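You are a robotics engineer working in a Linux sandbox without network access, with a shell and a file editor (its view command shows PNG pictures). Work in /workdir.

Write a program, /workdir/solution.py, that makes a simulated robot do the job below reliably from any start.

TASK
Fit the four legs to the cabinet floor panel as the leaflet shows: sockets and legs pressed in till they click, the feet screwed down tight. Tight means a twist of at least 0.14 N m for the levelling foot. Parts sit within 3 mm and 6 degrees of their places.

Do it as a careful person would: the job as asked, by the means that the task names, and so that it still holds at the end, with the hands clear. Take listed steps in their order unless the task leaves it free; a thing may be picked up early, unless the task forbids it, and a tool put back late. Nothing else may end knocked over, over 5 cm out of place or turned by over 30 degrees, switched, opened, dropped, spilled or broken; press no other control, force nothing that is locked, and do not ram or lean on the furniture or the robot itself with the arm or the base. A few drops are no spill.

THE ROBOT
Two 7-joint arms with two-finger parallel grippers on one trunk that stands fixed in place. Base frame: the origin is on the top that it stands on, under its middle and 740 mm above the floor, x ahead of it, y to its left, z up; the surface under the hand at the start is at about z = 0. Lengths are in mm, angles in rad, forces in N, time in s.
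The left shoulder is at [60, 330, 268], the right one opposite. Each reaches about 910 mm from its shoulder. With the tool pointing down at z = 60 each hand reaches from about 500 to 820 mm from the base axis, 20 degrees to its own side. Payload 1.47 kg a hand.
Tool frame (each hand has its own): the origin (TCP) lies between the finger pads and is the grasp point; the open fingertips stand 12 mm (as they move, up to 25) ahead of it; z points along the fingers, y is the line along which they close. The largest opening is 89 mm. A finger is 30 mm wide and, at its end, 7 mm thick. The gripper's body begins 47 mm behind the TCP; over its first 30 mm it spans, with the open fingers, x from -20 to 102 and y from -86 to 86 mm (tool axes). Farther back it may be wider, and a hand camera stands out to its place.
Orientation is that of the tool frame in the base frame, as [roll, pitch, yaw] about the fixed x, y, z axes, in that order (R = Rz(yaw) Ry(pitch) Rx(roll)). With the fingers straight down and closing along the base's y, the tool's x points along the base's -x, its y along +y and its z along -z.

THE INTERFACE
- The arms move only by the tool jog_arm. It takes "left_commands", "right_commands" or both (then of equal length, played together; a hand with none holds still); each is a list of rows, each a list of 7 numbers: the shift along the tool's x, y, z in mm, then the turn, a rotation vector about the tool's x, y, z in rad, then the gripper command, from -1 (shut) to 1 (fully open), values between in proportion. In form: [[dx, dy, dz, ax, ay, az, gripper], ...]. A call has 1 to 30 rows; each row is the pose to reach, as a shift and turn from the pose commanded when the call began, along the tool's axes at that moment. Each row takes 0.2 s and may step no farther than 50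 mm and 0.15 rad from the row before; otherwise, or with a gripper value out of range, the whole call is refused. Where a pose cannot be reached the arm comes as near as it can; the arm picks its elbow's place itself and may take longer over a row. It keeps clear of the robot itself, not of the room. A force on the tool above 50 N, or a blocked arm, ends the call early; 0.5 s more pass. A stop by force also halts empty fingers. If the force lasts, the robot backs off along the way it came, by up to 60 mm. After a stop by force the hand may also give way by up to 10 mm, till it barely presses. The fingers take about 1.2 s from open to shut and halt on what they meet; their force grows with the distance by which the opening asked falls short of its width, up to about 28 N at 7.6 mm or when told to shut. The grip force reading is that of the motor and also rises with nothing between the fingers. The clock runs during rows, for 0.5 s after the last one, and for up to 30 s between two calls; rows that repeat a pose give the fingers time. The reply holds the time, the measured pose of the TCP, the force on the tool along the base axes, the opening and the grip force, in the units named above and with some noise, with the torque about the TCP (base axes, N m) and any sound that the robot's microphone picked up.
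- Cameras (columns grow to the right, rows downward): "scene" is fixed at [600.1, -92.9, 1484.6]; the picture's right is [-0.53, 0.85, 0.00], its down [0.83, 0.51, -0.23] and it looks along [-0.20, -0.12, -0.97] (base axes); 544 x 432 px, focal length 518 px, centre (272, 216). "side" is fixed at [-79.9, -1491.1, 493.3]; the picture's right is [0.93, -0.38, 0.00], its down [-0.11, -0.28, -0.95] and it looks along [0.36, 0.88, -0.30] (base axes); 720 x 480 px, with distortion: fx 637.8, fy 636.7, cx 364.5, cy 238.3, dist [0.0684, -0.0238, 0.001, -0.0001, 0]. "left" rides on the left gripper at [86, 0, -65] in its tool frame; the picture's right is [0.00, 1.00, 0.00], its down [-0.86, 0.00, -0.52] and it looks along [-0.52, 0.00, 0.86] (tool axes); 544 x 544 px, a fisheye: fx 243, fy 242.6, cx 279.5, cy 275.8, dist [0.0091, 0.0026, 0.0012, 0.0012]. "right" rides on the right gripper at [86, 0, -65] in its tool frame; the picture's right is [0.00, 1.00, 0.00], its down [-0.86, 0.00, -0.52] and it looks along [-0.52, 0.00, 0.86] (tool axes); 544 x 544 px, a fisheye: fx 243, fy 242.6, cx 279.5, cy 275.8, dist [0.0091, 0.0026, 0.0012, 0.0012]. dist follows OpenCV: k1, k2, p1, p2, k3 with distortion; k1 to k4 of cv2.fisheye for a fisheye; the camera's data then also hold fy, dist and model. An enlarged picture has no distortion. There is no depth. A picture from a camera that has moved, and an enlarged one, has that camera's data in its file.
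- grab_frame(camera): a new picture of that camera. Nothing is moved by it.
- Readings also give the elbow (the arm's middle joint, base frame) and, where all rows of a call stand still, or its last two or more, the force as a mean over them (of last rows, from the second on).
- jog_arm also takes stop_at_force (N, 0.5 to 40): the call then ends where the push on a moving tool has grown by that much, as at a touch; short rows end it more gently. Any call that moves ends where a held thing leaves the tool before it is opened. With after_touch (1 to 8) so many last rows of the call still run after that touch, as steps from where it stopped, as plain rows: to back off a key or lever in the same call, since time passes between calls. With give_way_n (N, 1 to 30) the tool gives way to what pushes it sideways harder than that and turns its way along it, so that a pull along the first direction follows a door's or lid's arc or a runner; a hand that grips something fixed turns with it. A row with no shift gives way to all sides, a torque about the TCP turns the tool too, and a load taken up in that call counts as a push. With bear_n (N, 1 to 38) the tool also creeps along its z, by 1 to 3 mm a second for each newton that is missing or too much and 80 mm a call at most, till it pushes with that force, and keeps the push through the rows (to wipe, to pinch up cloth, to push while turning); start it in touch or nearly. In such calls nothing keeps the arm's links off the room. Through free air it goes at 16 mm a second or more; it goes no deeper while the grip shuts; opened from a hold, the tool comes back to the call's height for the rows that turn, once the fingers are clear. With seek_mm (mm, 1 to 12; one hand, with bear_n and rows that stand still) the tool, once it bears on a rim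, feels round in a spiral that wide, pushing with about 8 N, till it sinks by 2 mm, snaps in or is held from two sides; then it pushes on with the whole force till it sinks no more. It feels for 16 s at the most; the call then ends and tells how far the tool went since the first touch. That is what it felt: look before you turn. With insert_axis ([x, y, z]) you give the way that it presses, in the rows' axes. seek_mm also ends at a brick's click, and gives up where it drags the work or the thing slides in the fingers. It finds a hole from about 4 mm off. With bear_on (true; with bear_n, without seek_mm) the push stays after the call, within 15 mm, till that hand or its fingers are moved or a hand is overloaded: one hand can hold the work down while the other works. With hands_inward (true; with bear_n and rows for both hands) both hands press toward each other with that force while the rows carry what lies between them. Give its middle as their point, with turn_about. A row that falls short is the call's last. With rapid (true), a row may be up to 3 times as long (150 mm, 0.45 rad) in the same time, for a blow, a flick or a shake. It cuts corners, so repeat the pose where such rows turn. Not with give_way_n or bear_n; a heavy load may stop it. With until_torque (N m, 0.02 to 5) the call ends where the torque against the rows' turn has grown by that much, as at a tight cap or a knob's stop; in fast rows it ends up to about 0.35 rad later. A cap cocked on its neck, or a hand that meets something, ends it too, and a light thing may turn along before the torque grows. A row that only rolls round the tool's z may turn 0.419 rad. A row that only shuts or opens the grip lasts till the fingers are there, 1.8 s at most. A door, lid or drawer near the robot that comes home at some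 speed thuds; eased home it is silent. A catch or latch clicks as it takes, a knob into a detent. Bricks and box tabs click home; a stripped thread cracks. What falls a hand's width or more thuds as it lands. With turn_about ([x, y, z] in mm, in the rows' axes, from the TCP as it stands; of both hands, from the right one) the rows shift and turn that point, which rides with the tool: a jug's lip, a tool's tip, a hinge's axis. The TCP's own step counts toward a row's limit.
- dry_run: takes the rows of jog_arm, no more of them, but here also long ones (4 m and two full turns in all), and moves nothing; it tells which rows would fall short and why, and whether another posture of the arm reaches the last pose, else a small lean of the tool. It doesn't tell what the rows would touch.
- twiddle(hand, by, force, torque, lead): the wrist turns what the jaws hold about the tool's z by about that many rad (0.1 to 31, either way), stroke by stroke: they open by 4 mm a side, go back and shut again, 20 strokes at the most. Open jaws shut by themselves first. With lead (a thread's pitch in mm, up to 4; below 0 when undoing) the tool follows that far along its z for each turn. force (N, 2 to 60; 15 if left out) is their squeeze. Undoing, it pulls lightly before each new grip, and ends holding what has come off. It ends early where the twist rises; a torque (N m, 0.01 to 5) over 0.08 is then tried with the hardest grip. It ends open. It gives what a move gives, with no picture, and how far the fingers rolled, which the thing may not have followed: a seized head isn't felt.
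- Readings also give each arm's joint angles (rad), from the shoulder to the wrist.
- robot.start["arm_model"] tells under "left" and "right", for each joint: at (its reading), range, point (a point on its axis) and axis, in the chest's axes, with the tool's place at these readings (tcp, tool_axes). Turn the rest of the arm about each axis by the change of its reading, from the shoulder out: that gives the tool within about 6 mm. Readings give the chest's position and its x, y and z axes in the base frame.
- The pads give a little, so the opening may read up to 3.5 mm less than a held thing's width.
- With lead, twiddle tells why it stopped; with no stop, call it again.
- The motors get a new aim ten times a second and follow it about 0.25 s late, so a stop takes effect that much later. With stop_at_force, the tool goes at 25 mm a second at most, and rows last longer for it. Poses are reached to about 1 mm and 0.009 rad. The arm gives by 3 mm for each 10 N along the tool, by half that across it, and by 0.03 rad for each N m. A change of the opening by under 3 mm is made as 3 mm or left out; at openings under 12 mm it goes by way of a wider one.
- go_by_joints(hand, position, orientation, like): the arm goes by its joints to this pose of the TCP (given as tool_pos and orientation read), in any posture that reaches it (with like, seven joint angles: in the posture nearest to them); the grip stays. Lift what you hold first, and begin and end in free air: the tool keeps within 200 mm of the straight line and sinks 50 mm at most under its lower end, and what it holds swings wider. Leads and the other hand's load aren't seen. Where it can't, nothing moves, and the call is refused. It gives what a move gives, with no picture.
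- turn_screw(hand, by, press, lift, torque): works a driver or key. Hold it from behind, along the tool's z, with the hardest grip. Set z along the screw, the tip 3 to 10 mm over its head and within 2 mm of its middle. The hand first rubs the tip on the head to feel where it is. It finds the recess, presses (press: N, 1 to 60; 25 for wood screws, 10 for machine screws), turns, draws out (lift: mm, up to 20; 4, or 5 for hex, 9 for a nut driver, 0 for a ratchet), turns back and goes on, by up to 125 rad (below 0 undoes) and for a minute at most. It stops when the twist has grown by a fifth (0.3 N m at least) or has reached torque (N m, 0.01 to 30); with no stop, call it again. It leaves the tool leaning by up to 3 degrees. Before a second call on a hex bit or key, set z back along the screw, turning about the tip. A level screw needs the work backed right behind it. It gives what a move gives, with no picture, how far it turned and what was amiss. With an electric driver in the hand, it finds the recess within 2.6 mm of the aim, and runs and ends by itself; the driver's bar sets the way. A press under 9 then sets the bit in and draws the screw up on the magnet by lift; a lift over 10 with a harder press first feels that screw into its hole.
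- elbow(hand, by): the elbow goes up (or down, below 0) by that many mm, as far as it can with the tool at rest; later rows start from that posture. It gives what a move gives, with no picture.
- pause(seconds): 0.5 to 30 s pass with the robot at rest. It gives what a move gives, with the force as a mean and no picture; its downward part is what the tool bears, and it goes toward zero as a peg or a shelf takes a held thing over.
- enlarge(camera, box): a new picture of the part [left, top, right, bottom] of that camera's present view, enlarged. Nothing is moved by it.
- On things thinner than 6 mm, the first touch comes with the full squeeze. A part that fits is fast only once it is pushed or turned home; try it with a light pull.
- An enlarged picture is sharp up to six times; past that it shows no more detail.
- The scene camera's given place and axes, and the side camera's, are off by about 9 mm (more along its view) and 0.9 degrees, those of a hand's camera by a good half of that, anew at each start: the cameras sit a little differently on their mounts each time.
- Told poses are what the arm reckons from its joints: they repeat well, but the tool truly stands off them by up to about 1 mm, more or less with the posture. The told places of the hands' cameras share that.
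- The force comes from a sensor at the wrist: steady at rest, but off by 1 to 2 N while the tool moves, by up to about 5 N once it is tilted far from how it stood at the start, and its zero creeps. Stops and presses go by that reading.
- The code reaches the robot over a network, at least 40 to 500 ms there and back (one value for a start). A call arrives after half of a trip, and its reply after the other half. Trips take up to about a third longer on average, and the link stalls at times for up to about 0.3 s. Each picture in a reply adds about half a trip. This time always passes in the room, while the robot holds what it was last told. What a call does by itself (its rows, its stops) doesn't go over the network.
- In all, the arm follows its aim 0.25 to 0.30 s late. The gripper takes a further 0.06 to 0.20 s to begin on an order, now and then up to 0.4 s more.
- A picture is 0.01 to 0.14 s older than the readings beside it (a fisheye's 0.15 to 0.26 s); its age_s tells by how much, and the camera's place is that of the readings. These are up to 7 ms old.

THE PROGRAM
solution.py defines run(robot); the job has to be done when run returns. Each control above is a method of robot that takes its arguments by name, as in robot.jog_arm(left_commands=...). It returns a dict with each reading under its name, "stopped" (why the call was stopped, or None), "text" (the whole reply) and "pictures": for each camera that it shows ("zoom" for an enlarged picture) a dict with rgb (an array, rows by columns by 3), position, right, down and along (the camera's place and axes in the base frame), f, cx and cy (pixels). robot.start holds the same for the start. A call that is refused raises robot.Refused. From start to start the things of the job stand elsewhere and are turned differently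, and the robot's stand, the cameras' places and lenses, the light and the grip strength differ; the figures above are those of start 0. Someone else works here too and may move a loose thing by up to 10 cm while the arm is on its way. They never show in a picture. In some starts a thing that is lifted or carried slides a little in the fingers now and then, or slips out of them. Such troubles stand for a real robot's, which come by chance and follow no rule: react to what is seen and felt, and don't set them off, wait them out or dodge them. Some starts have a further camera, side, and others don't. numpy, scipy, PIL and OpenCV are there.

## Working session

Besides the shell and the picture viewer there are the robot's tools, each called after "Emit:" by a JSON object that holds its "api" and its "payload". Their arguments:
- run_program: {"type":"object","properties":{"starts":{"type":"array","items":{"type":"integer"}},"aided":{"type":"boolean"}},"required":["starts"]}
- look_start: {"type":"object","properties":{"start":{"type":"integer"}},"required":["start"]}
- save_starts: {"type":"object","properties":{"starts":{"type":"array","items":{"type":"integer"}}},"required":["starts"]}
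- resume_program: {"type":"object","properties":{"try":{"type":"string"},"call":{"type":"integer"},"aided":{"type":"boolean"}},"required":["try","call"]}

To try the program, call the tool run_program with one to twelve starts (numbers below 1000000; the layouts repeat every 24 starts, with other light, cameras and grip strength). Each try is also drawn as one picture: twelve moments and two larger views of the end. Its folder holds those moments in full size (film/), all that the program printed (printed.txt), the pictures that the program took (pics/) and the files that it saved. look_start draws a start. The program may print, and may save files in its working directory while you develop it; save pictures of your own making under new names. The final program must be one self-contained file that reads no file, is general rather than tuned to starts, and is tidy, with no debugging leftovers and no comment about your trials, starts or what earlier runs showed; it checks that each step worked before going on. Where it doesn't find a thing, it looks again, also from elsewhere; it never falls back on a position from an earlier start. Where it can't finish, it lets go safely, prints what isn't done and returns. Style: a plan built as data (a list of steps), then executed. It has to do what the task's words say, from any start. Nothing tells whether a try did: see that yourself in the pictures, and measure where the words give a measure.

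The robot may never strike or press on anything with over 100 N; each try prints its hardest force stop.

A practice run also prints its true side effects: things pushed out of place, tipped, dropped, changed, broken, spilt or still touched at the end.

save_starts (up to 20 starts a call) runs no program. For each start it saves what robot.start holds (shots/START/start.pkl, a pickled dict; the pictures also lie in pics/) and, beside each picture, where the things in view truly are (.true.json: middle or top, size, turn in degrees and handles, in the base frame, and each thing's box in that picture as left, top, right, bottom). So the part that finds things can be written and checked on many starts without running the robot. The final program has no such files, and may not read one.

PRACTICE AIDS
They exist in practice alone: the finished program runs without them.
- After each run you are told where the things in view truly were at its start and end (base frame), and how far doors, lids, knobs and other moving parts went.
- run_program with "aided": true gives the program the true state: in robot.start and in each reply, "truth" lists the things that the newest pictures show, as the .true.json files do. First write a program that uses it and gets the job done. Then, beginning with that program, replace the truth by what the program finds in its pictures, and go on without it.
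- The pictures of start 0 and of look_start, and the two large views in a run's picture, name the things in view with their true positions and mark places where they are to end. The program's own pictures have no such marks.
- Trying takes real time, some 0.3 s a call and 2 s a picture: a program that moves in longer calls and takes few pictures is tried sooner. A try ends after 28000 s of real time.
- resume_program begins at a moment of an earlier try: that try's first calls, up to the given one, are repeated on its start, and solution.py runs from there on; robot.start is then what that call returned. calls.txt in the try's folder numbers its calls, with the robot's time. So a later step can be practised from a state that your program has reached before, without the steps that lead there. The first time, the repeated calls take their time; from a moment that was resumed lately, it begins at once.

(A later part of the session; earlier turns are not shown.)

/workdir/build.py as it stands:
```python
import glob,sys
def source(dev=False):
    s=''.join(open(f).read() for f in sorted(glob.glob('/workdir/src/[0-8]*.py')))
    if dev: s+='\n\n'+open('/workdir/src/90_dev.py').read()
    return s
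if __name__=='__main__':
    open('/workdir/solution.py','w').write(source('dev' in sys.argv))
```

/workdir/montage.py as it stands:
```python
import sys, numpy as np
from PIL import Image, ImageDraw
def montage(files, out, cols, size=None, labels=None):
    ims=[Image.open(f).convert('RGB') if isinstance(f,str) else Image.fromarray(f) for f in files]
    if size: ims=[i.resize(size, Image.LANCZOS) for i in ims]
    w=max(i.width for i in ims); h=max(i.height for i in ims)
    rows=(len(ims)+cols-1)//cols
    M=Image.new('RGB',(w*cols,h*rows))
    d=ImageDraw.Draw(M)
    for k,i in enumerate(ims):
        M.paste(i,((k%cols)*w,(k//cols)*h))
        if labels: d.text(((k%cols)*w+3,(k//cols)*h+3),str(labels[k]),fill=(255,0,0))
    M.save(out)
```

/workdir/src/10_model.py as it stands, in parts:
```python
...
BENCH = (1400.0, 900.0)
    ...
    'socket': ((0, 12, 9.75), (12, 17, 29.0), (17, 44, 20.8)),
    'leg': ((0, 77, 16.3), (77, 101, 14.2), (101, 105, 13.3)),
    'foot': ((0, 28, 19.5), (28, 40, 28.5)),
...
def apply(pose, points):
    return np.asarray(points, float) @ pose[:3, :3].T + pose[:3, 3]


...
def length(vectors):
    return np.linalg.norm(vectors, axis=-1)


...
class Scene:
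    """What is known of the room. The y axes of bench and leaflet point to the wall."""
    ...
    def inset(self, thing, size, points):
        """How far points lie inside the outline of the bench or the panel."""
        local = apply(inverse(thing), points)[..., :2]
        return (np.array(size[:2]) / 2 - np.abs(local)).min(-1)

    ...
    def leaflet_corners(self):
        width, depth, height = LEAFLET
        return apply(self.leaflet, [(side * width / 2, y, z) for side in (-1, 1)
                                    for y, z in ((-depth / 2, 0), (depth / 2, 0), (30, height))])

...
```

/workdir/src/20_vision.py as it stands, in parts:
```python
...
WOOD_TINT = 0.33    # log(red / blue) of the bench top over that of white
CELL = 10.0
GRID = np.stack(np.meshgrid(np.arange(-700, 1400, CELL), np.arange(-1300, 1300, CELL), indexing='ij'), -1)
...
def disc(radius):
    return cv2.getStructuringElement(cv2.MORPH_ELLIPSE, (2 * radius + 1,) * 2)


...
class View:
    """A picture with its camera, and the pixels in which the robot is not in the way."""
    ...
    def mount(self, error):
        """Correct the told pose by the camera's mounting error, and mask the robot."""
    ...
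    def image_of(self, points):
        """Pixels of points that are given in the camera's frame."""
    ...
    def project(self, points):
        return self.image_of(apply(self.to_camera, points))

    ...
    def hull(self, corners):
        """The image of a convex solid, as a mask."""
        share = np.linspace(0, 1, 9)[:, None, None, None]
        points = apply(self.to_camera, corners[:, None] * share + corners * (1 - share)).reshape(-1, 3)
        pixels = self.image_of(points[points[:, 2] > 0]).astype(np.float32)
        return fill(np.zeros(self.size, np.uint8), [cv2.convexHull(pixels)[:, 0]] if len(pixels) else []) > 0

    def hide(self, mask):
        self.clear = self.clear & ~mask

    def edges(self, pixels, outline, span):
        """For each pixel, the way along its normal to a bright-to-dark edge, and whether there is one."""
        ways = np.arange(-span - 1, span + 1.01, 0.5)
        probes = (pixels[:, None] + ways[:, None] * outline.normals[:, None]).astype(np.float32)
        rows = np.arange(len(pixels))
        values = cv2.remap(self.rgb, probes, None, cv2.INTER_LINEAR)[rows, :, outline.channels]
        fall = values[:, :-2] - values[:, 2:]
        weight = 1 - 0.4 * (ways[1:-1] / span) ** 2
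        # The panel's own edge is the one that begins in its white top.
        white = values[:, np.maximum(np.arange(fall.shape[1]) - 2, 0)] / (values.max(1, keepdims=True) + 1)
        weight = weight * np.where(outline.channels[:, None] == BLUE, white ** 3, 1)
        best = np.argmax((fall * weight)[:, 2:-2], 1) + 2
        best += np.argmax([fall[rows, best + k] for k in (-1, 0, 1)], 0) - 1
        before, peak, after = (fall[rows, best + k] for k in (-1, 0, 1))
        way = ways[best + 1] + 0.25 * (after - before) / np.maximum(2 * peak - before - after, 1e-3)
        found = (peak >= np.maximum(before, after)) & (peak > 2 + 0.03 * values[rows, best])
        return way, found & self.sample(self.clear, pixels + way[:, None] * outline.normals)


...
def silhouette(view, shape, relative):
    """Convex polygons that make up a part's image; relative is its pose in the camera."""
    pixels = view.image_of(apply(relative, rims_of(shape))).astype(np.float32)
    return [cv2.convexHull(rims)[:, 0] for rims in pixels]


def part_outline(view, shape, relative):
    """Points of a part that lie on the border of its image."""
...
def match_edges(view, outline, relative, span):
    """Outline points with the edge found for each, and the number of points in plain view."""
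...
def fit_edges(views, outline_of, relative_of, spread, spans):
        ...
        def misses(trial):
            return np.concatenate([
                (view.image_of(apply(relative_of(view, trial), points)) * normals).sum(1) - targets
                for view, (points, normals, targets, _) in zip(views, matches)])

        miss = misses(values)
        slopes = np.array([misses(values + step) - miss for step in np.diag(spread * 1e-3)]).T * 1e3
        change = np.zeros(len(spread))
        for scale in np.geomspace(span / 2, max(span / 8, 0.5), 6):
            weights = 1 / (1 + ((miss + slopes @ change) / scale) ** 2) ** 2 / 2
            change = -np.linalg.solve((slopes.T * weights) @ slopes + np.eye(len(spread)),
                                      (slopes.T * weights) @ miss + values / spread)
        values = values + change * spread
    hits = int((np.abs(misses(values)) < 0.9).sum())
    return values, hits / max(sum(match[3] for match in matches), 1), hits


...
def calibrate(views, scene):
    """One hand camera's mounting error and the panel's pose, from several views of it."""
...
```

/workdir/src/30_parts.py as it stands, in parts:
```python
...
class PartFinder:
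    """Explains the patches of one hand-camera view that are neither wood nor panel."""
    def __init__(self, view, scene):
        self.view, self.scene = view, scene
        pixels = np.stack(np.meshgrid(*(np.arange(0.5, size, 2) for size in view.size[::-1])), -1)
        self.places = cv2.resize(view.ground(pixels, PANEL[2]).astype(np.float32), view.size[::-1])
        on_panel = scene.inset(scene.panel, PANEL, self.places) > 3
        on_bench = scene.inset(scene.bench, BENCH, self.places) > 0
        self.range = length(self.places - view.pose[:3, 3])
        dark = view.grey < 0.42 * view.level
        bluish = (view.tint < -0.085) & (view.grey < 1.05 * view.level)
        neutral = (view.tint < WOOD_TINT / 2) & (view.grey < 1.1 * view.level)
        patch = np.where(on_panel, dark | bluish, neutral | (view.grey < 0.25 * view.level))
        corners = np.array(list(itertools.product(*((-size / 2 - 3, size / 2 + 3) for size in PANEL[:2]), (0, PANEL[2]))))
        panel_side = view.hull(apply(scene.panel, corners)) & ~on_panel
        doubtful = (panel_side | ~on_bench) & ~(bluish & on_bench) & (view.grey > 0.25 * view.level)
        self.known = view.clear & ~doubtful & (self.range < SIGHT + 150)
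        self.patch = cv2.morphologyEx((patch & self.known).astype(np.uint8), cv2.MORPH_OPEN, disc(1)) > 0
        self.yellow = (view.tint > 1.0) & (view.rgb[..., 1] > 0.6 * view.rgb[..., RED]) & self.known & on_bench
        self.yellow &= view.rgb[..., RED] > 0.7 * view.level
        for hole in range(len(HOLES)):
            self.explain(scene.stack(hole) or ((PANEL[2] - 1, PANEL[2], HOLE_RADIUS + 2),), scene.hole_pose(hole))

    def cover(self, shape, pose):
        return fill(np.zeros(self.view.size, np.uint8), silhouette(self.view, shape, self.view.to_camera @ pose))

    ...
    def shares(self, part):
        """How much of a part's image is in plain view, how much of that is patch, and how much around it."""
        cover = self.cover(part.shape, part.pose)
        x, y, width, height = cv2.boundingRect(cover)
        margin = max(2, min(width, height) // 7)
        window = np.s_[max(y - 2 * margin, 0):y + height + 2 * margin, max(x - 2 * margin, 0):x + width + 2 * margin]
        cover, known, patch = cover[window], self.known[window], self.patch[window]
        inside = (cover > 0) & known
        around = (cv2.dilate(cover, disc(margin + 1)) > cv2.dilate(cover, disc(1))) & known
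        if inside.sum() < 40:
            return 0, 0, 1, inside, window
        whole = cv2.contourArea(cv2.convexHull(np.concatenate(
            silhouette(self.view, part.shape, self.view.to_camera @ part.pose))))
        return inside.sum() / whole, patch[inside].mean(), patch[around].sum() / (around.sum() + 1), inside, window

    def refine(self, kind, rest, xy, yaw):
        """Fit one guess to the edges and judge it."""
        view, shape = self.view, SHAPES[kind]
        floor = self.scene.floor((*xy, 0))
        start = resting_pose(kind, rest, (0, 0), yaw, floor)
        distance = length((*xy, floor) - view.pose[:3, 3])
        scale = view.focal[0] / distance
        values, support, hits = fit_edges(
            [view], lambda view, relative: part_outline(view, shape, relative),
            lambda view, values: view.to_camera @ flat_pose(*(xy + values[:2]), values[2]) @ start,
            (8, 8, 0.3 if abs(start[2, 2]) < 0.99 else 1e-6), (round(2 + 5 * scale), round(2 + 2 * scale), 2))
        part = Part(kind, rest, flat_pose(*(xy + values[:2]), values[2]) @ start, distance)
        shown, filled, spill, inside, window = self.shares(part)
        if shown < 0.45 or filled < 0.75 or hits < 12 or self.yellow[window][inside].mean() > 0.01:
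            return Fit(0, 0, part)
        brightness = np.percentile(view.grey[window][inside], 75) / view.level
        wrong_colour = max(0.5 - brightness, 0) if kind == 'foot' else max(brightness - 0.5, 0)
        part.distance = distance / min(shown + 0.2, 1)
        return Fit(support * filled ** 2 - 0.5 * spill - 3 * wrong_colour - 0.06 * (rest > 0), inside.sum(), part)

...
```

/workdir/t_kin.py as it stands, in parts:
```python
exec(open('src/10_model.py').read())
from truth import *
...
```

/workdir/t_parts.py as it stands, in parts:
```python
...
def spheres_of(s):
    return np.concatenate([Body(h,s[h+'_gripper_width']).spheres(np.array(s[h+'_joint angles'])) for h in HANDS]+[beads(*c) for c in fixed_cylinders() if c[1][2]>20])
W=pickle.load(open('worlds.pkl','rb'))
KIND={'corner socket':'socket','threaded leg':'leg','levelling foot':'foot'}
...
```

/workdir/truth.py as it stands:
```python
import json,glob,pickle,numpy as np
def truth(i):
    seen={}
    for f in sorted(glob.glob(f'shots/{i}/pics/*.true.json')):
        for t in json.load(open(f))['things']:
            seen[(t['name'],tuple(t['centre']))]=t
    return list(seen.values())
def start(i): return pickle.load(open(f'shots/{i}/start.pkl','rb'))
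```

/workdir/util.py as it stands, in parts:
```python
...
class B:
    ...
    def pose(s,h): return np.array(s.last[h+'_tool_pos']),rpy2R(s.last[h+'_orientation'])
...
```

View /workdir/m1.png

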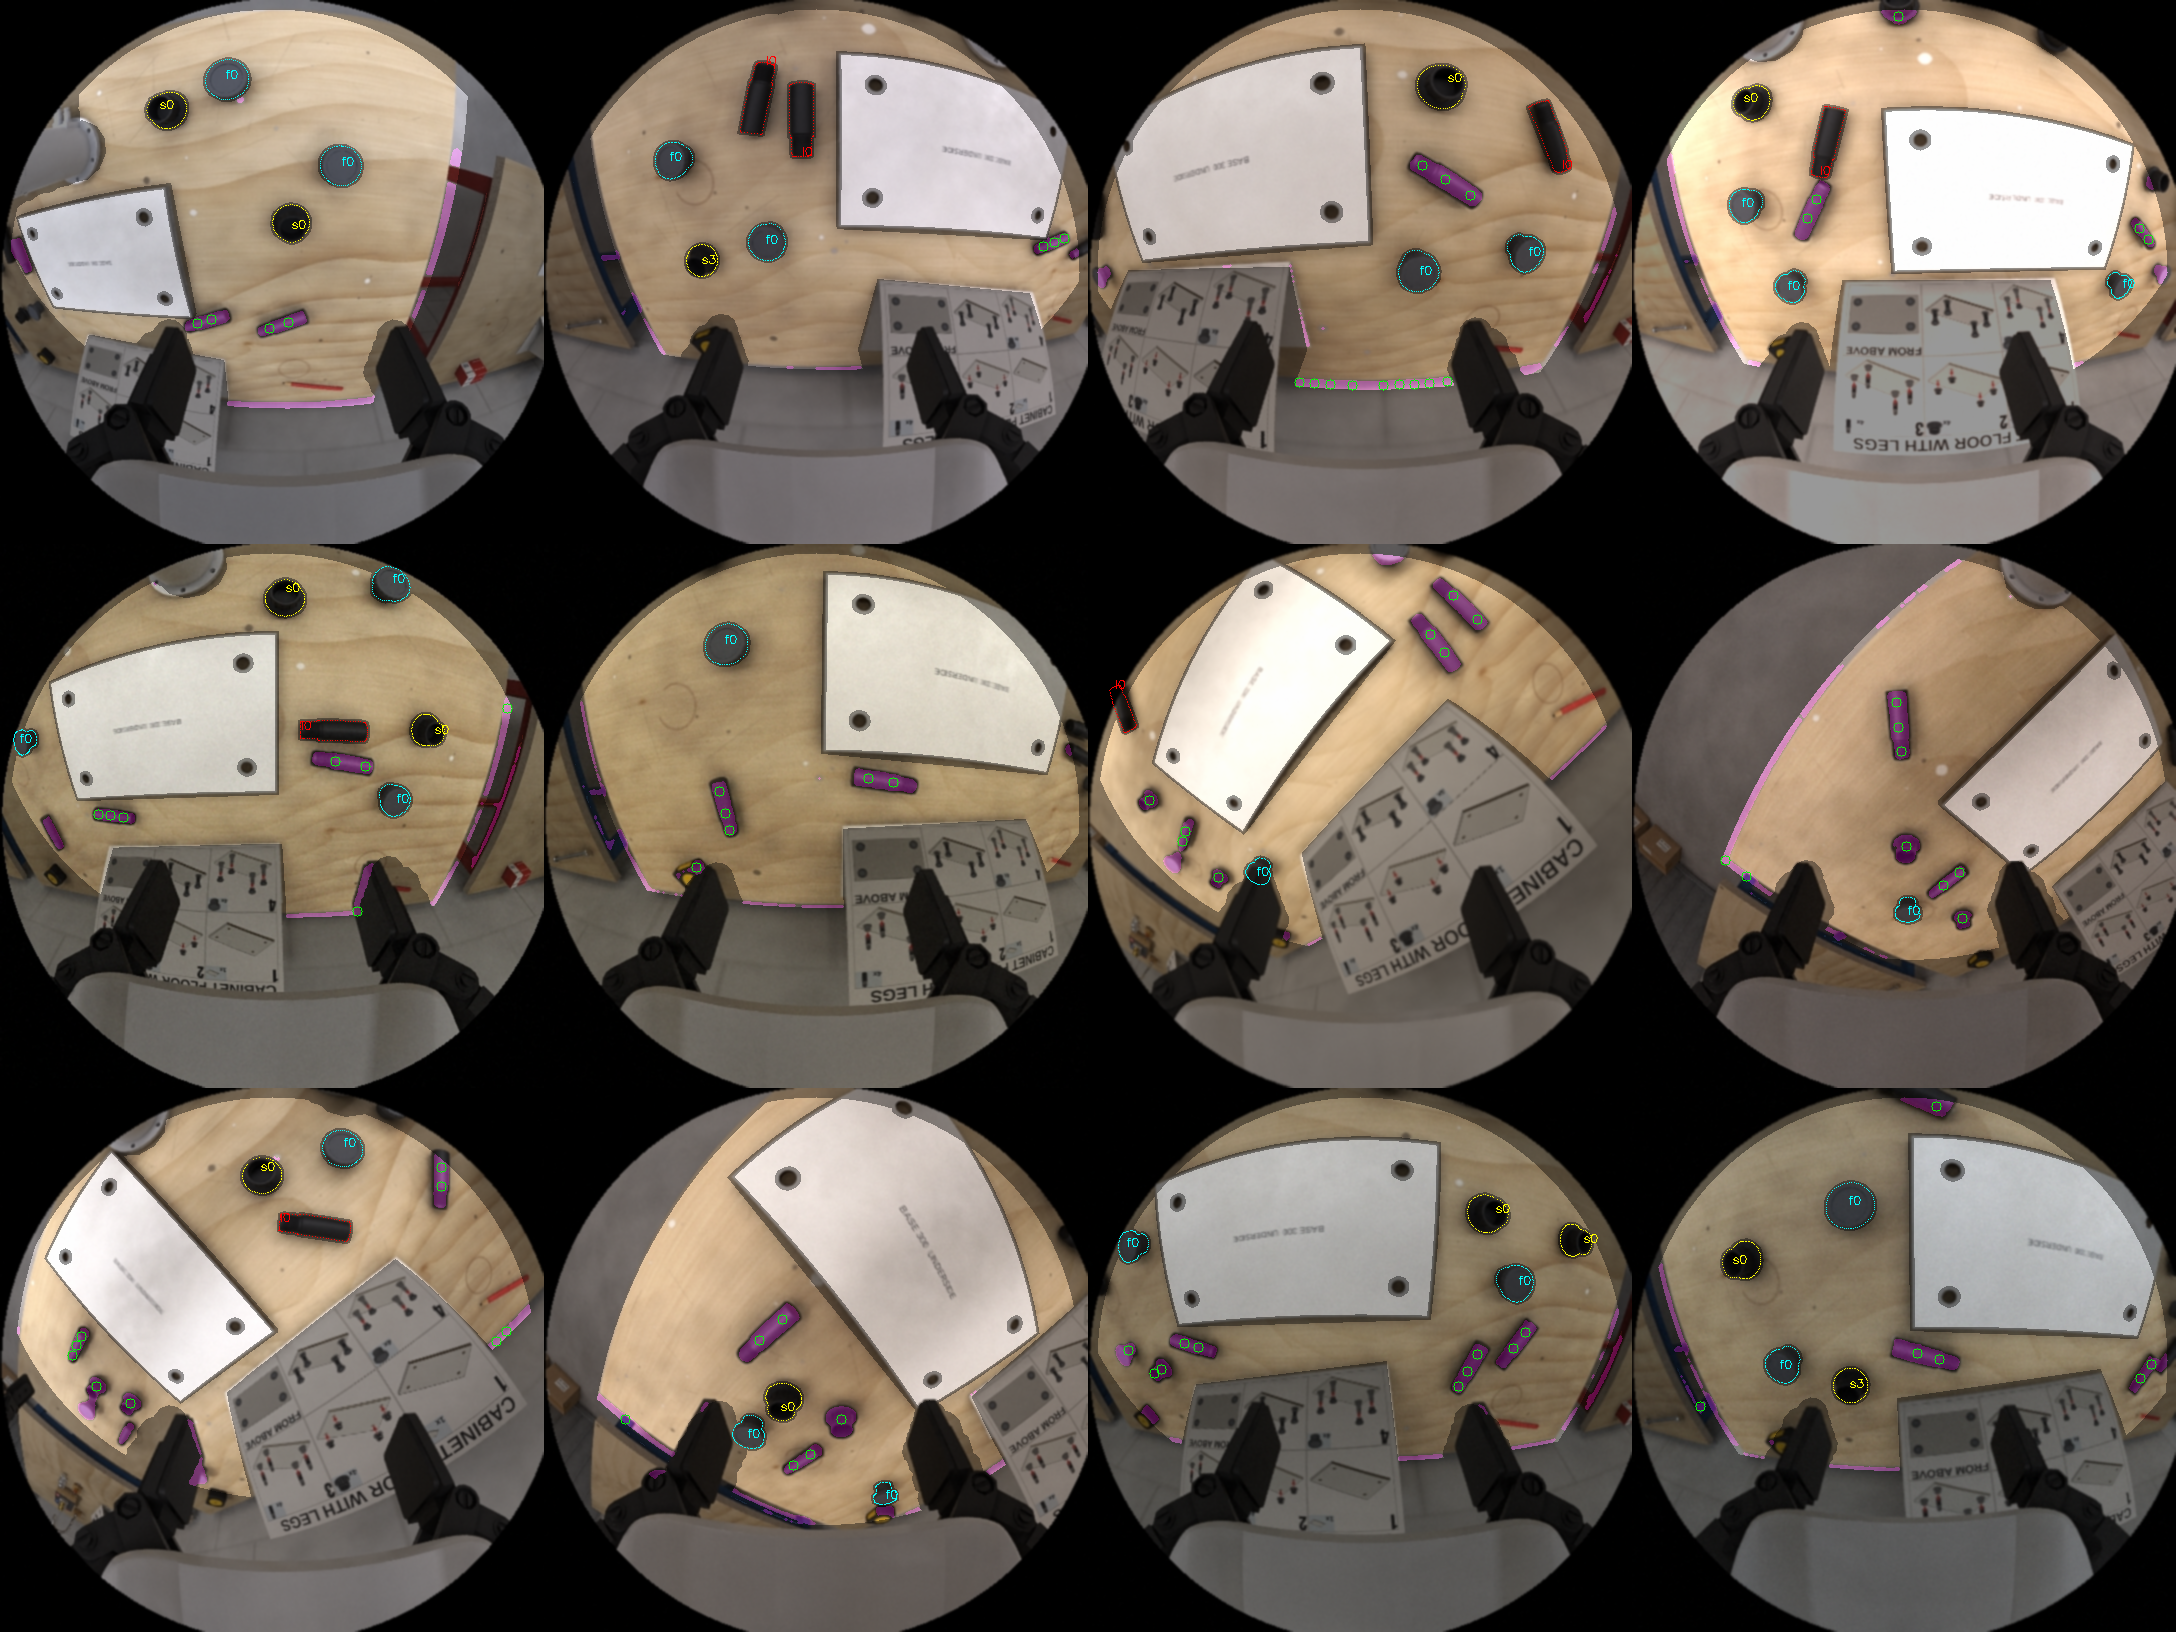

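```bash
cd /workdir && cat > t_dbg.py <<'E'
from t_parts import *
ims=[]
for i,c in((5,'left'),(12,'right'),(10,'right'),(18,'right'),(2,'right'),(15,'right')):
    s=start(i);T=truth(i)
    v=View(c,s['pictures'][c],spheres_of(s));sc=Scene();sc.bench,sc.leaflet,sc.panel=W[i if i else 24]
    e,pan,sup,hits=calibrate([v],sc);sc.panel=pan;v.mount(e);v.hide(v.hull(sc.leaflet_corners()))
    F=PartFinder(v,sc)
    for t in T:
        if t['name'] in KIND and length(t['centre']-v.pose[:3,3])<430:
            k=KIND[t['name']]
            f=F.refine(k,0,np.array(t['centre'][:2]),np.radians(t['yaw']));p=f.part
            rel=v.to_camera@p.pose;o=part_outline(v,p.shape,rel)
            P,N,tg,n=match_edges(v,o,rel,3)
            if n<10: continue
            m=tg-(v.image_of(apply(rel,P))*N).sum(1)
            print(i,k,'score %.2f'%f.score,np.round(F.shares(p)[:3],2),n,len(m),'inward %.2f sd %.2f'%(np.median(m),m.std()),'dist %.0f'%p.distance,'bright %.2f tint %.2f'%(np.percentile(v.grey[F.cover(p.shape,p.pose)>0],75)/v.level,np.median(v.tint[F.cover(p.shape,p.pose)>0])))
            c0=v.project(p.middle).astype(int);S=5
            im=cv2.warpAffine(s['pictures'][c]['rgb'],np.array([[S,0,200-S*c0[0]],[0,S,200-S*c0[1]]],float),(400,400),flags=cv2.INTER_CUBIC)
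            for u,nn,d in zip(v.image_of(apply(rel,P)),N,m):
                cv2.circle(im,tuple(np.round((u-c0)*S+200).astype(int)),1,(255,0,0));cv2.circle(im,tuple(np.round((u+nn*d-c0)*S+200).astype(int)),1,(0,255,0))
            ims.append(im)
montage(ims[:15],'m1.png',5)
E
OMP_NUM_THREADS=1 python3 t_dbg.py
```

```text
5 socket score 0.75 [1.05 0.86 0.  ] 62 62 inward 0.10 sd 0.13 dist 352 bright 0.42 tint 0.02
5 leg score 0.00 [1.04 0.74 0.  ] 86 86 inward 0.29 sd 0.39 dist 349 bright 0.46 tint 0.00
5 foot score 0.75 [1.05 0.87 0.  ] 72 72 inward 0.23 sd 0.32 dist 439 bright 0.81 tint -0.07
5 leg score 0.56 [1.04 0.8  0.  ] 92 85 inward 0.34 sd 0.38 dist 429 bright 0.46 tint 0.07
5 foot score 0.75 [1.05 0.9  0.  ] 68 66 inward 0.13 sd 0.49 dist 380 bright 0.74 tint -0.10
12 leg score 0.00 [1.05 0.73 0.  ] 87 87 inward 0.29 sd 0.40 dist 384 bright 0.46 tint 0.04
10 leg score 0.00 [1.04 0.71 0.  ] 86 86 inward 0.33 sd 0.30 dist 404 bright 0.45 tint 0.01
10 foot score 0.88 [1.05 0.95 0.  ] 67 67 inward -0.15 sd 0.39 dist 391 bright 0.87 tint -0.10
18 socket score 0.65 [1.04 0.8  0.  ] 68 68 inward 0.28 sd 0.20 dist 418 bright 0.33 tint 0.05
18 leg score 0.00 [0.43 0.69 0.  ] 34 30 inward 0.02 sd 0.55 dist 391 bright 0.42 tint 0.15
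18 foot score 0.73 [1.04 0.96 0.  ] 70 56 inward -0.19 sd 0.32 dist 346 bright 0.85 tint -0.11
18 socket score 0.00 [1.05 0.75 0.  ] 68 68 inward 0.43 sd 0.23 dist 423 bright 0.27 tint 0.08
18 leg score 0.00 [1.05 0.74 0.  ] 86 85 inward 0.39 sd 0.34 dist 383 bright 0.45 tint -0.02
18 foot score 0.75 [1.05 0.87 0.  ] 73 73 inward 0.15 sd 0.34 dist 440 bright 0.72 tint -0.07
2 leg score 0.61 [1.04 0.82 0.  ] 80 80 inward 0.24 sd 0.46 dist 395 bright 0.46 tint -0.02
2 foot score 0.78 [1.05 0.91 0.  ] 70 66 inward -0.00 sd 0.34 dist 442 bright 0.80 tint -0.11
2 leg score 0.60 [1.06 0.82 0.  ] 88 88 inward 0.31 sd 0.60 dist 379 bright 0.48 tint -0.04
2 foot score 0.87 [1.06 0.93 0.  ] 68 68 inward 0.04 sd 0.18 dist 411 bright 0.76 tint -0.11
15 socket score 0.59 [1.05 0.77 0.  ] 69 69 inward 0.27 sd 0.21 dist 409 bright 0.28 tint 0.12
15 socket score 0.00 [1.04 0.75 0.  ] 70 70 inward 0.28 sd 0.20 dist 433 bright 0.27 tint 0.08
15 leg score 0.00 [1.05 0.73 0.  ] 86 86 inward 0.30 sd 0.32 dist 353 bright 0.44 tint 0.03
```

View /workdir/m1.png

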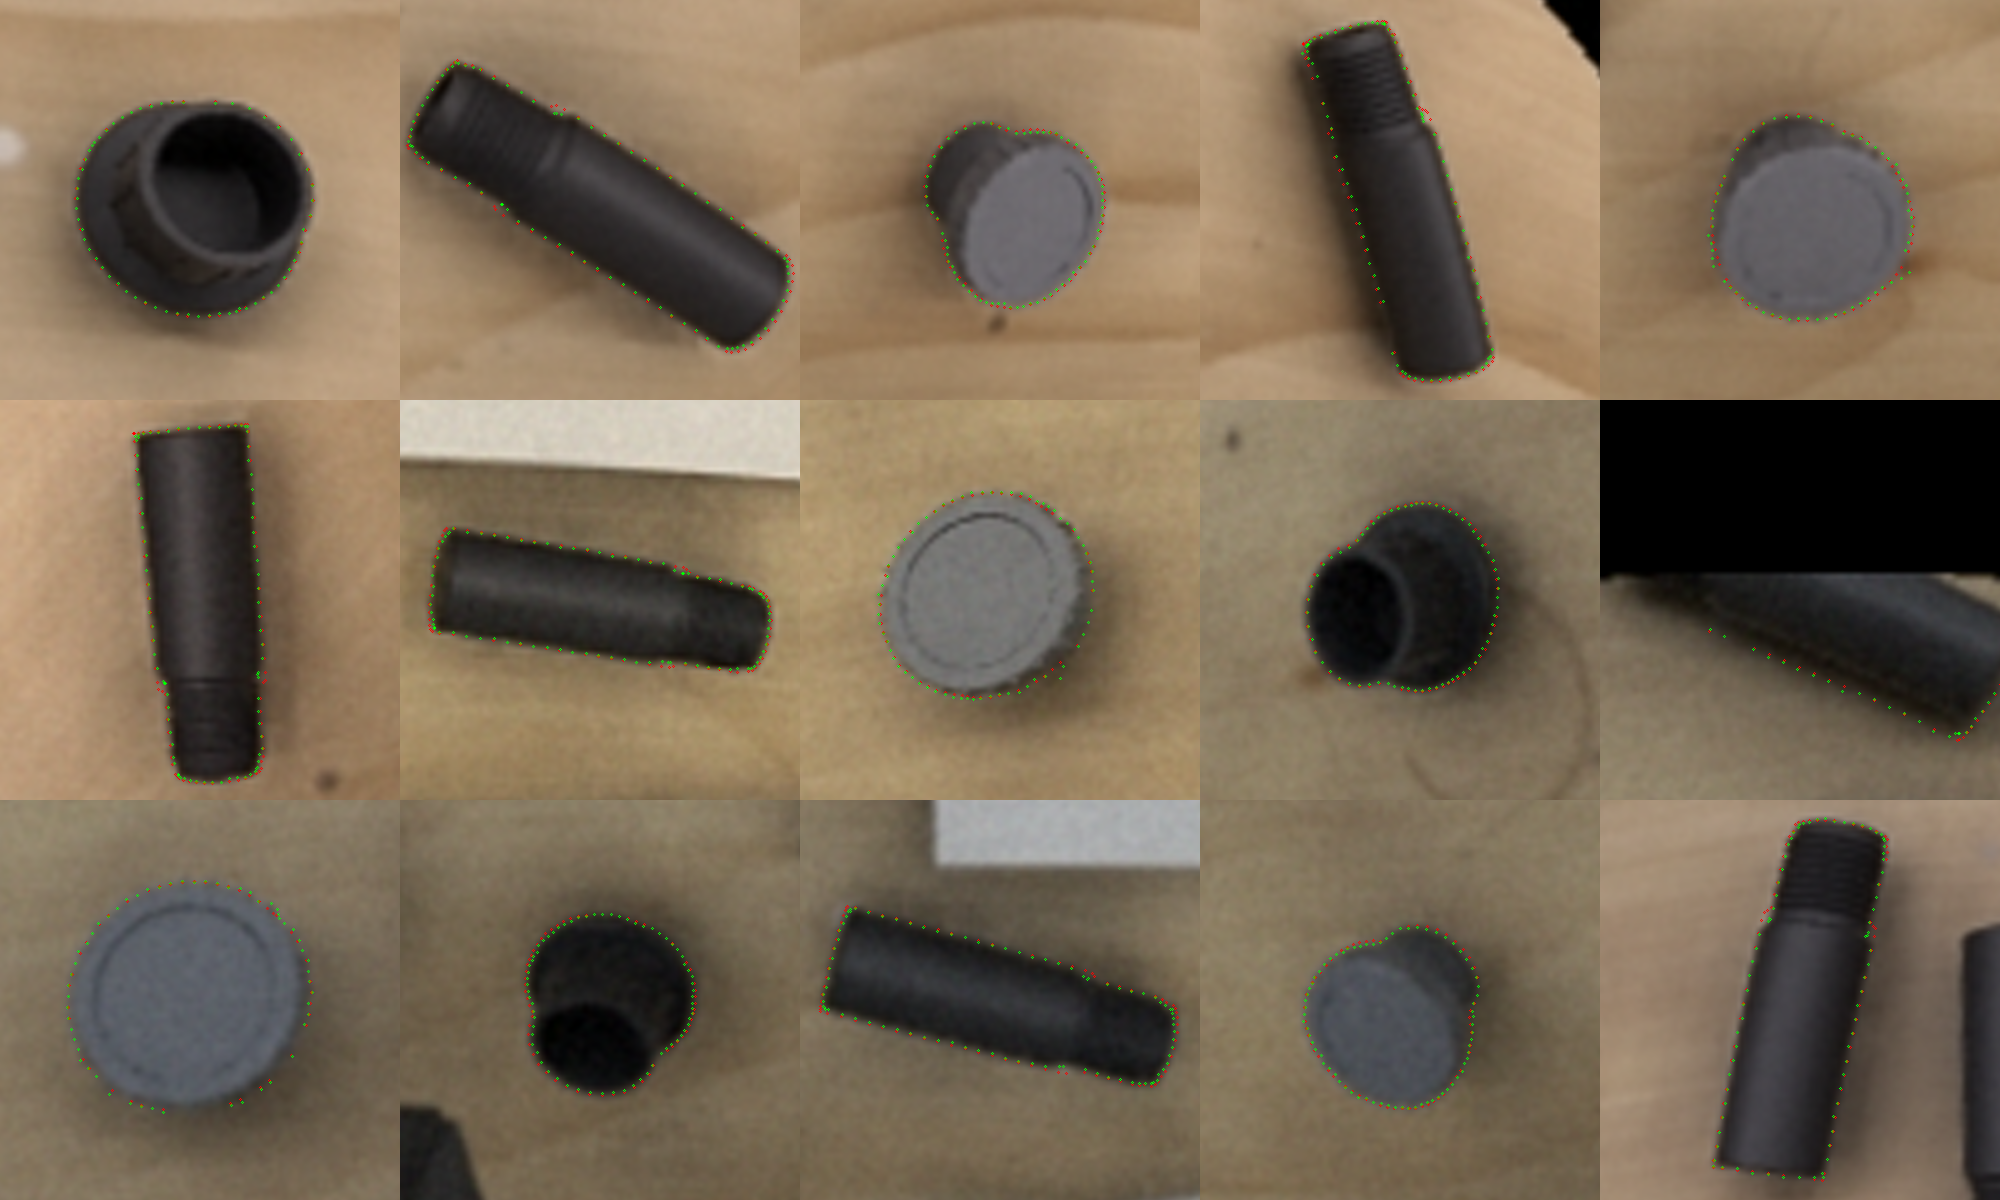

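```bash
cd /workdir && python3 - <<'E'
s=open('src/10_model.py').read()
s=s.replace("'leg': ((0, 77, 16.3), (77, 101, 14.2), (101, 105, 13.3))","'leg': ((0, 75.5, 16.3), (75.5, 101, 14.3), (101, 105, 13.0))")
open('src/10_model.py','w').write(s)
s=open('src/20_vision.py').read()
s=s.replace("""    hits = int((np.abs(misses(values)) < 0.9).sum())
    return""","""    hits = np.exp(-(misses(values) / 0.9) ** 2).sum()
    return""")
s=s.replace("""        way = ways[best + 1] + 0.25""","""        way = ways[best + 1] - GLARE + 0.25""")
s=s.replace("CELL = 10.0","GLARE = 0.2         # pixels by which bright areas spread into dark ones\nCELL = 10.0")
open('src/20_vision.py','w').write(s)
s=open('src/30_parts.py').read()
s=s.replace("neutral | (view.grey < 0.25 * view.level))","neutral | (dark & (view.tint * view.grey < 0.11 * view.level)))")
s=s.replace("on_bench = scene.inset(scene.bench, BENCH, self.places) > 0","on_bench = scene.inset(scene.bench, BENCH, self.places) > 35")
s=s.replace("inside = (cover > 0) & known","inside = (cv2.erode(cover, disc(1)) > 0) & known")
s=s.replace("""        whole = cv2.contourArea(cv2.convexHull(np.concatenate(
            silhouette(self.view, part.shape, self.view.to_camera @ part.pose))))
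        return inside.sum() / whole, patch""","""        whole = cv2.contourArea(cv2.convexHull(np.concatenate(
            silhouette(self.view, part.shape, self.view.to_camera @ part.pose))))
        return (cover & known).sum() / whole, patch""")
s=s.replace("max(0.5 - brightness, 0) if kind == 'foot' else max(brightness - 0.5, 0)","max(0.58 - brightness, 0) if kind == 'foot' else max(brightness - 0.55, 0)")
s=s.replace("support * filled ** 2 - 0.5","support * min(filled + 0.1, 1) - 0.5").replace("filled < 0.75","filled < 0.7")
s=s.replace("(8, 8, 0.3 if abs(start[2, 2]) < 0.99 else 1e-6)","(8, 8, 0.2 if abs(start[2, 2]) < 0.99 else 1e-6)")
open('src/30_parts.py','w').write(s)
E
OMP_NUM_THREADS=1 python3 t_parts.py 2 5 10 12 15 18 0 1 3 4 6 7 8 9 11 13 14 16 17 19 20 21 22 23 24 25 26 27 28 29 30 31 32 33 34 35 36 37 38 39 | awk '{n+=$6; d+=$8; if($0~/!/ || $4<0.8) print} END{print n,d}'
```

```text
12 left sup 0.93 293 7 doubts 1 cl 0 0.0 0.4  !leg0/leg d11 y-163 r827 !socket1/foot d5 y0 r813
18 right sup 0.85 210 6 doubts 2 cl 1 0.0 0.4  !leg0/leg d5 y-26 r684
3 left sup 0.78 257 8 doubts 0 cl 0 0.1 0.4 
4 right sup 0.76 225 7 doubts 1 cl 1 0.0 0.5  !leg0/leg d2 y174 r824
7 right sup 0.88 179 5 doubts 1 cl 2 0.0 0.3  !leg0/leg d30 y-8 r881
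9 left sup 0.80 253 10 doubts 0 cl 0 0.0 0.5  !socket3/leg d225 y0 r653 !foot2/leg d141 y0 r880
11 left sup 0.82 224 6 doubts 0 cl 0 0.0 0.2  !leg0/leg d17 y179 r620
20 right sup 0.95 278 8 doubts 2 cl 2 0.0 0.5  !leg0/leg d4 y177 r392 !socket2/socket d9 y0 r629
21 left sup 0.37 122 8 doubts 0 cl 0 0.0 0.4  !leg0/foot d212 y-9 r840
23 left sup 0.88 263 8 doubts 0 cl 0 0.0 0.4  !leg1/leg d4 y-69 r451
31 right sup 0.81 247 8 doubts 0 cl 0 0.0 0.3  !leg0/leg d16 y170 r713
32 right sup 0.94 223 4 doubts 0 cl 2 0.0 0.2  !leg0/leg d398 y-38 r759
33 right sup 0.93 272 7 doubts 2 cl 0 0.0 0.5  !leg0/leg d11 y-12 r878
34 left sup 0.92 220 6 doubts 2 cl 0 0.1 0.4  !leg0/leg d8 y169 r587
37 right sup 0.94 172 7 doubts 2 cl 0 0.0 0.4  !socket3/foot d215 y0 r672
39 right sup 0.96 317 7 doubts 0 cl 0 0.0 0.2  !socket1/foot d8 y0 r846
511 39
```

View /workdir/m1.png

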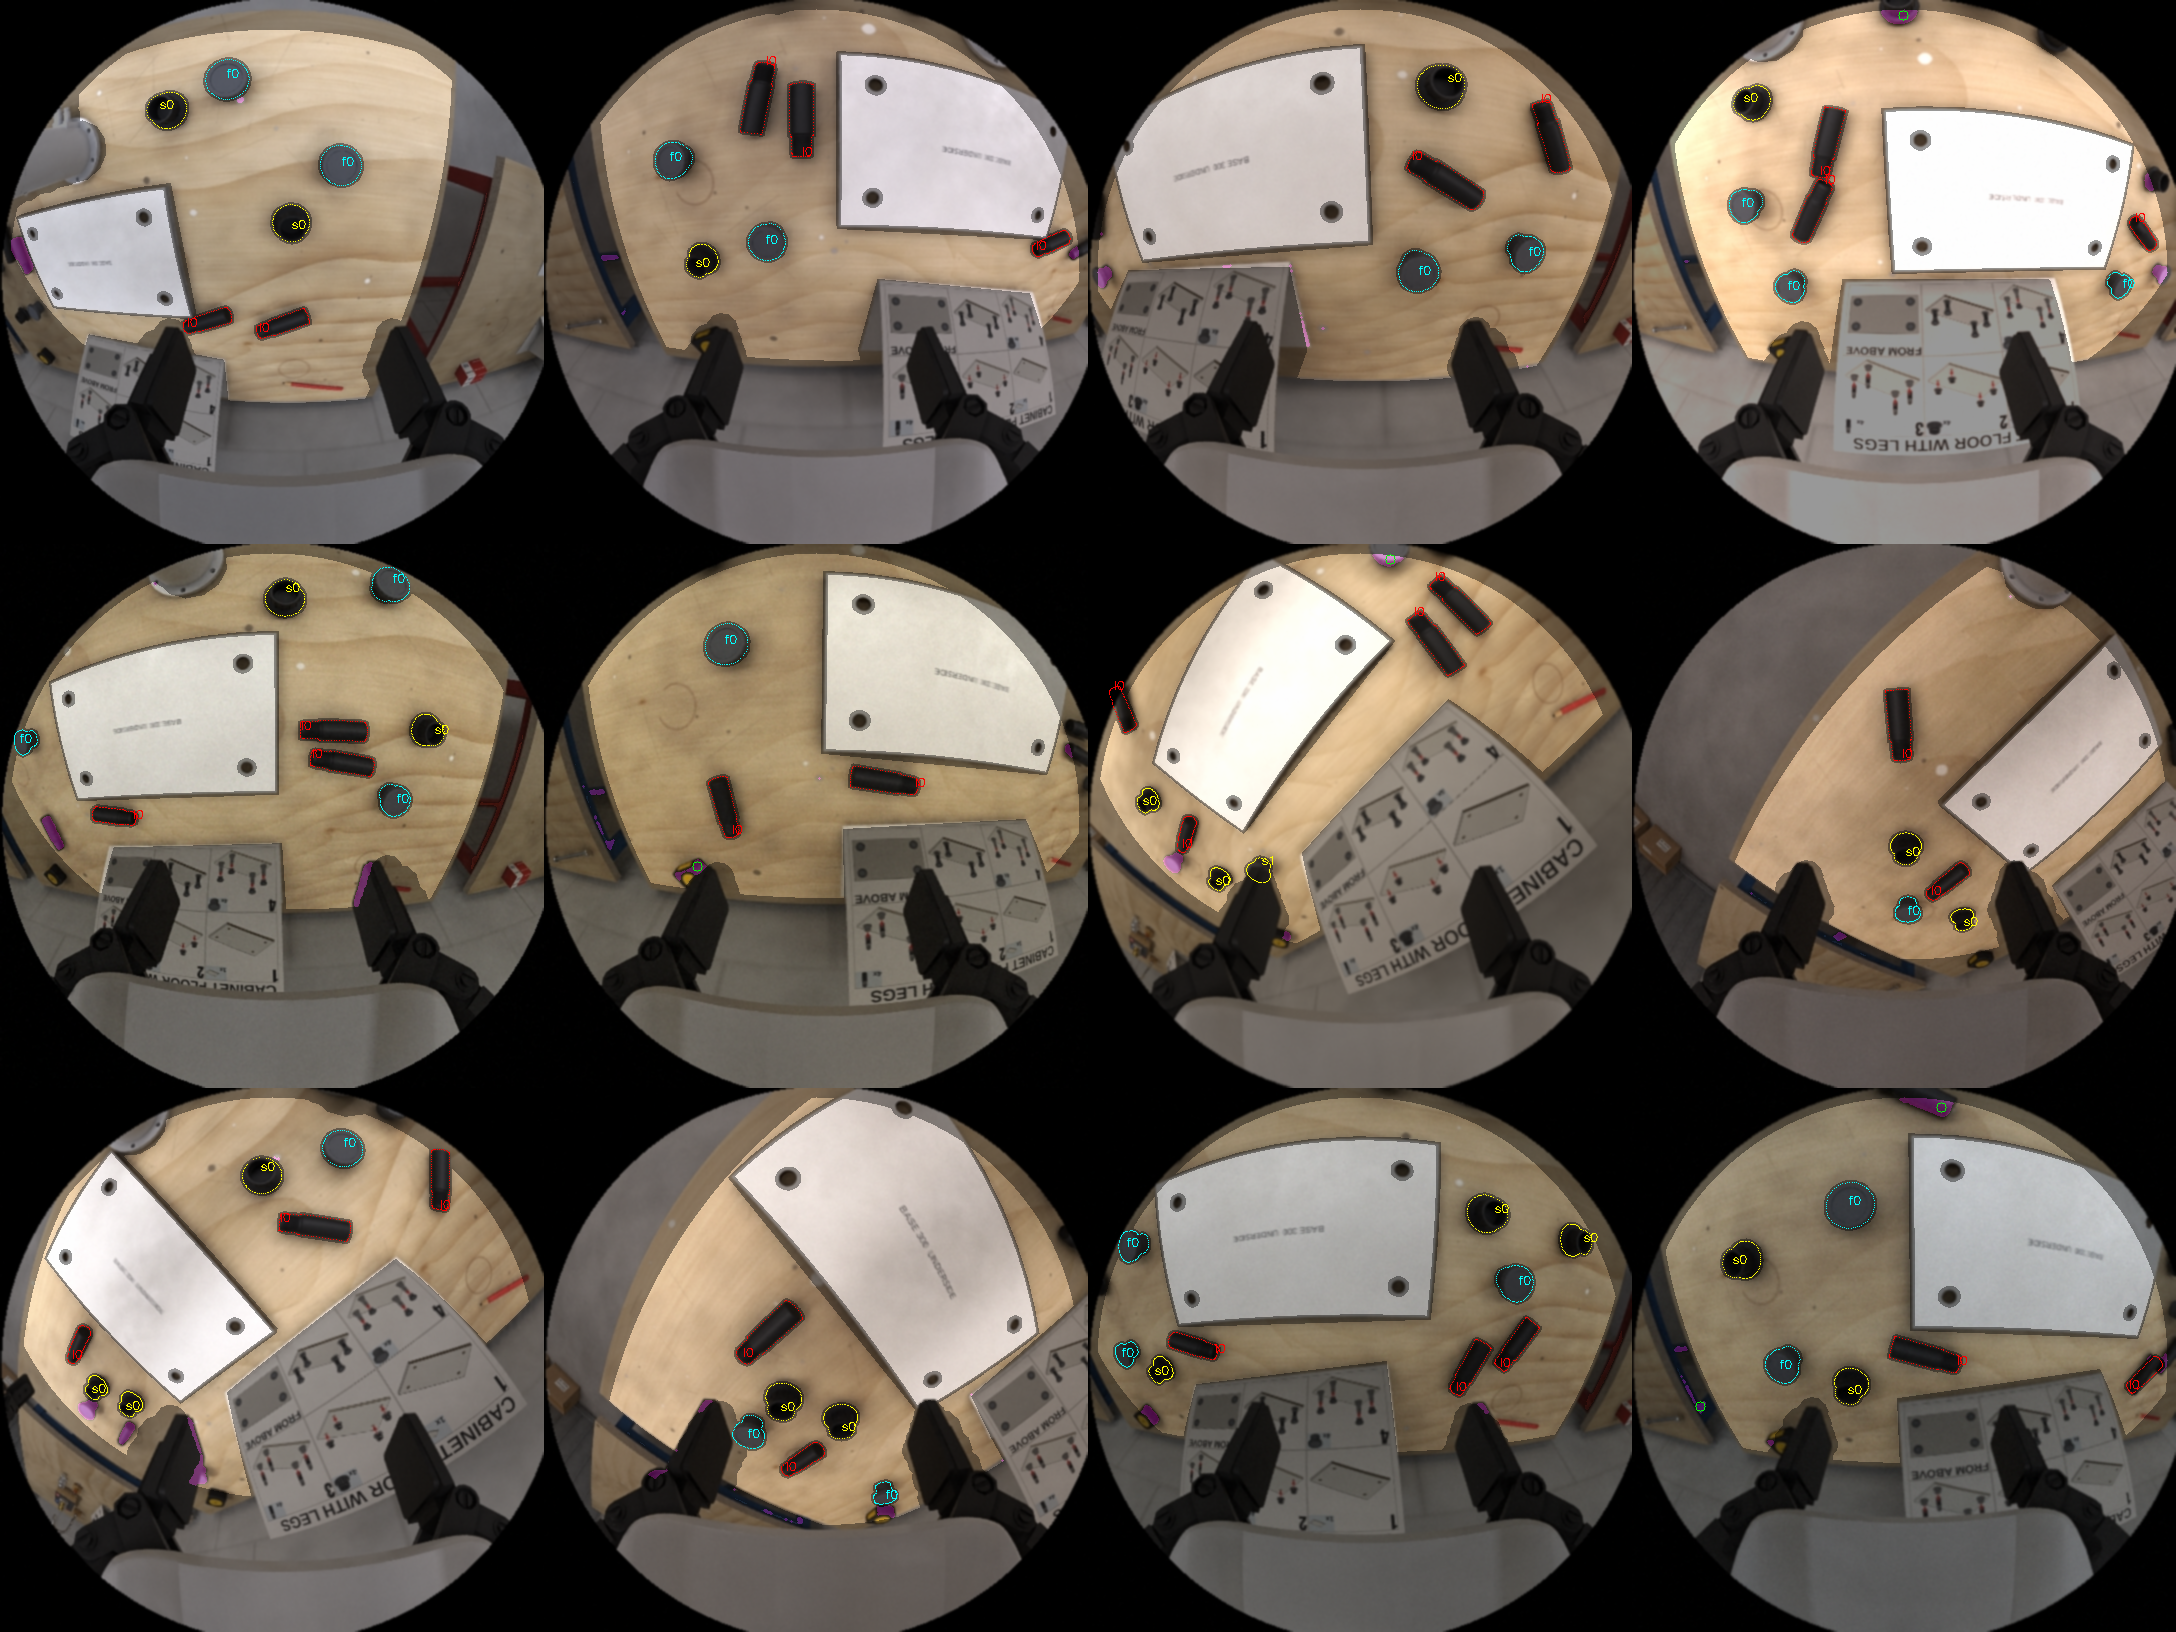

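```bash
cd /workdir; grep -A1 -h -E "twiddle|seek" runs/00[4-9]_start0/printed.txt | cut -c1-620 | head -44
```

```text
>> jog_arm {'bear_n': 38, 'seek_mm': 5} real 7.8 []
   t: 20.0 | tool_pos: [375.6, -50.8, 47.3] | orientation: [3.14, -0.003, 3.142] | force: [-1.9, 1.0, -3.4] | mean force: [-0.81, 1.38, 8.24] | moment: [-0.15, 0.01, 0.08] | gripper_width: 41.9 | grasp_force: 26.7 | the left tool went since the first touch: [-4.6, 3.0, -14.1] | heard: snap | stopped in row 3 (left hand): it sank and bears again, or is held from two sides; the commanded pose is now the measured one
--
>> jog_arm {'bear_n': 38, 'seek_mm': 5, 'insert_axis': [0.7661290433451101, -0.0006186126209217879, 0.6426864758663678]} real 3.5 []
   t: 45.9 | tool_pos: [369.3, -40.7, 90.5] | orientation: [-3.131, 0.911, 2.27] | force: [-2.9, 1.7, 1.2] | mean force: [-3.58, 2.34, 10.44] | moment: [-0.04, -0.03, 0.05] | gripper_width: 32.3 | grasp_force: 27.9 | the left tool went since the first touch: [-2.1, 1.1, -25.9] | heard: snap | stopped in row 3 (left hand): it sank and bears again, or is held from two sides; the commanded pose is now the measured one
--
>> twiddle {'hand': 'left', 'by': 25, 'force': 20, 'torque': 0.2, 'lead': 3} real 46.3 []
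   t: 128.1 | tool_pos: [378.2, -51.2, 159.6] | orientation: [3.128, -0.005, -1.065] | force: [0.4, 0.4, -0.1] | mean force: [0.24, 0.32, -0.22] | moment: [-0.07, 0.06, 0.01] | gripper_width: 70.7 | grasp_force: 0.1 | fingers rolled: 19.897 | strokes: 7
--
>> jog_arm {'bear_n': 10, 'seek_mm': 4} real 17.1 []
   t: 81.7 | tool_pos: [373.7, -53.3, 150.0] | orientation: [-3.136, 0.009, 3.129] | force: [7.5, -2.1, 8.1] | mean force: [-0.15, 1.53, 7.14] | moment: [-0.09, -0.03, 0.02] | gripper_width: 57.0 | grasp_force: 27.2 | the left tool went since the first touch: [-4.8, -1.2, -0.1]
--
>> twiddle {'hand': 'left', 'by': 31, 'force': 20, 'torque': 0.2, 'lead': 3} real 52.0 []
   t: 136.8 | tool_pos: [378.4, -51.2, 142.8] | orientation: [3.126, -0.007, 1.051] | force: [0.2, 0.4, -0.2] | mean force: [0.11, 0.53, -0.21] | moment: [-0.08, 0.04, 0.01] | gripper_width: 70.4 | grasp_force: 0.0 | fingers rolled: 18.727 | strokes: 8 | stopped: the twist at the wrist rose to the torque asked for
```

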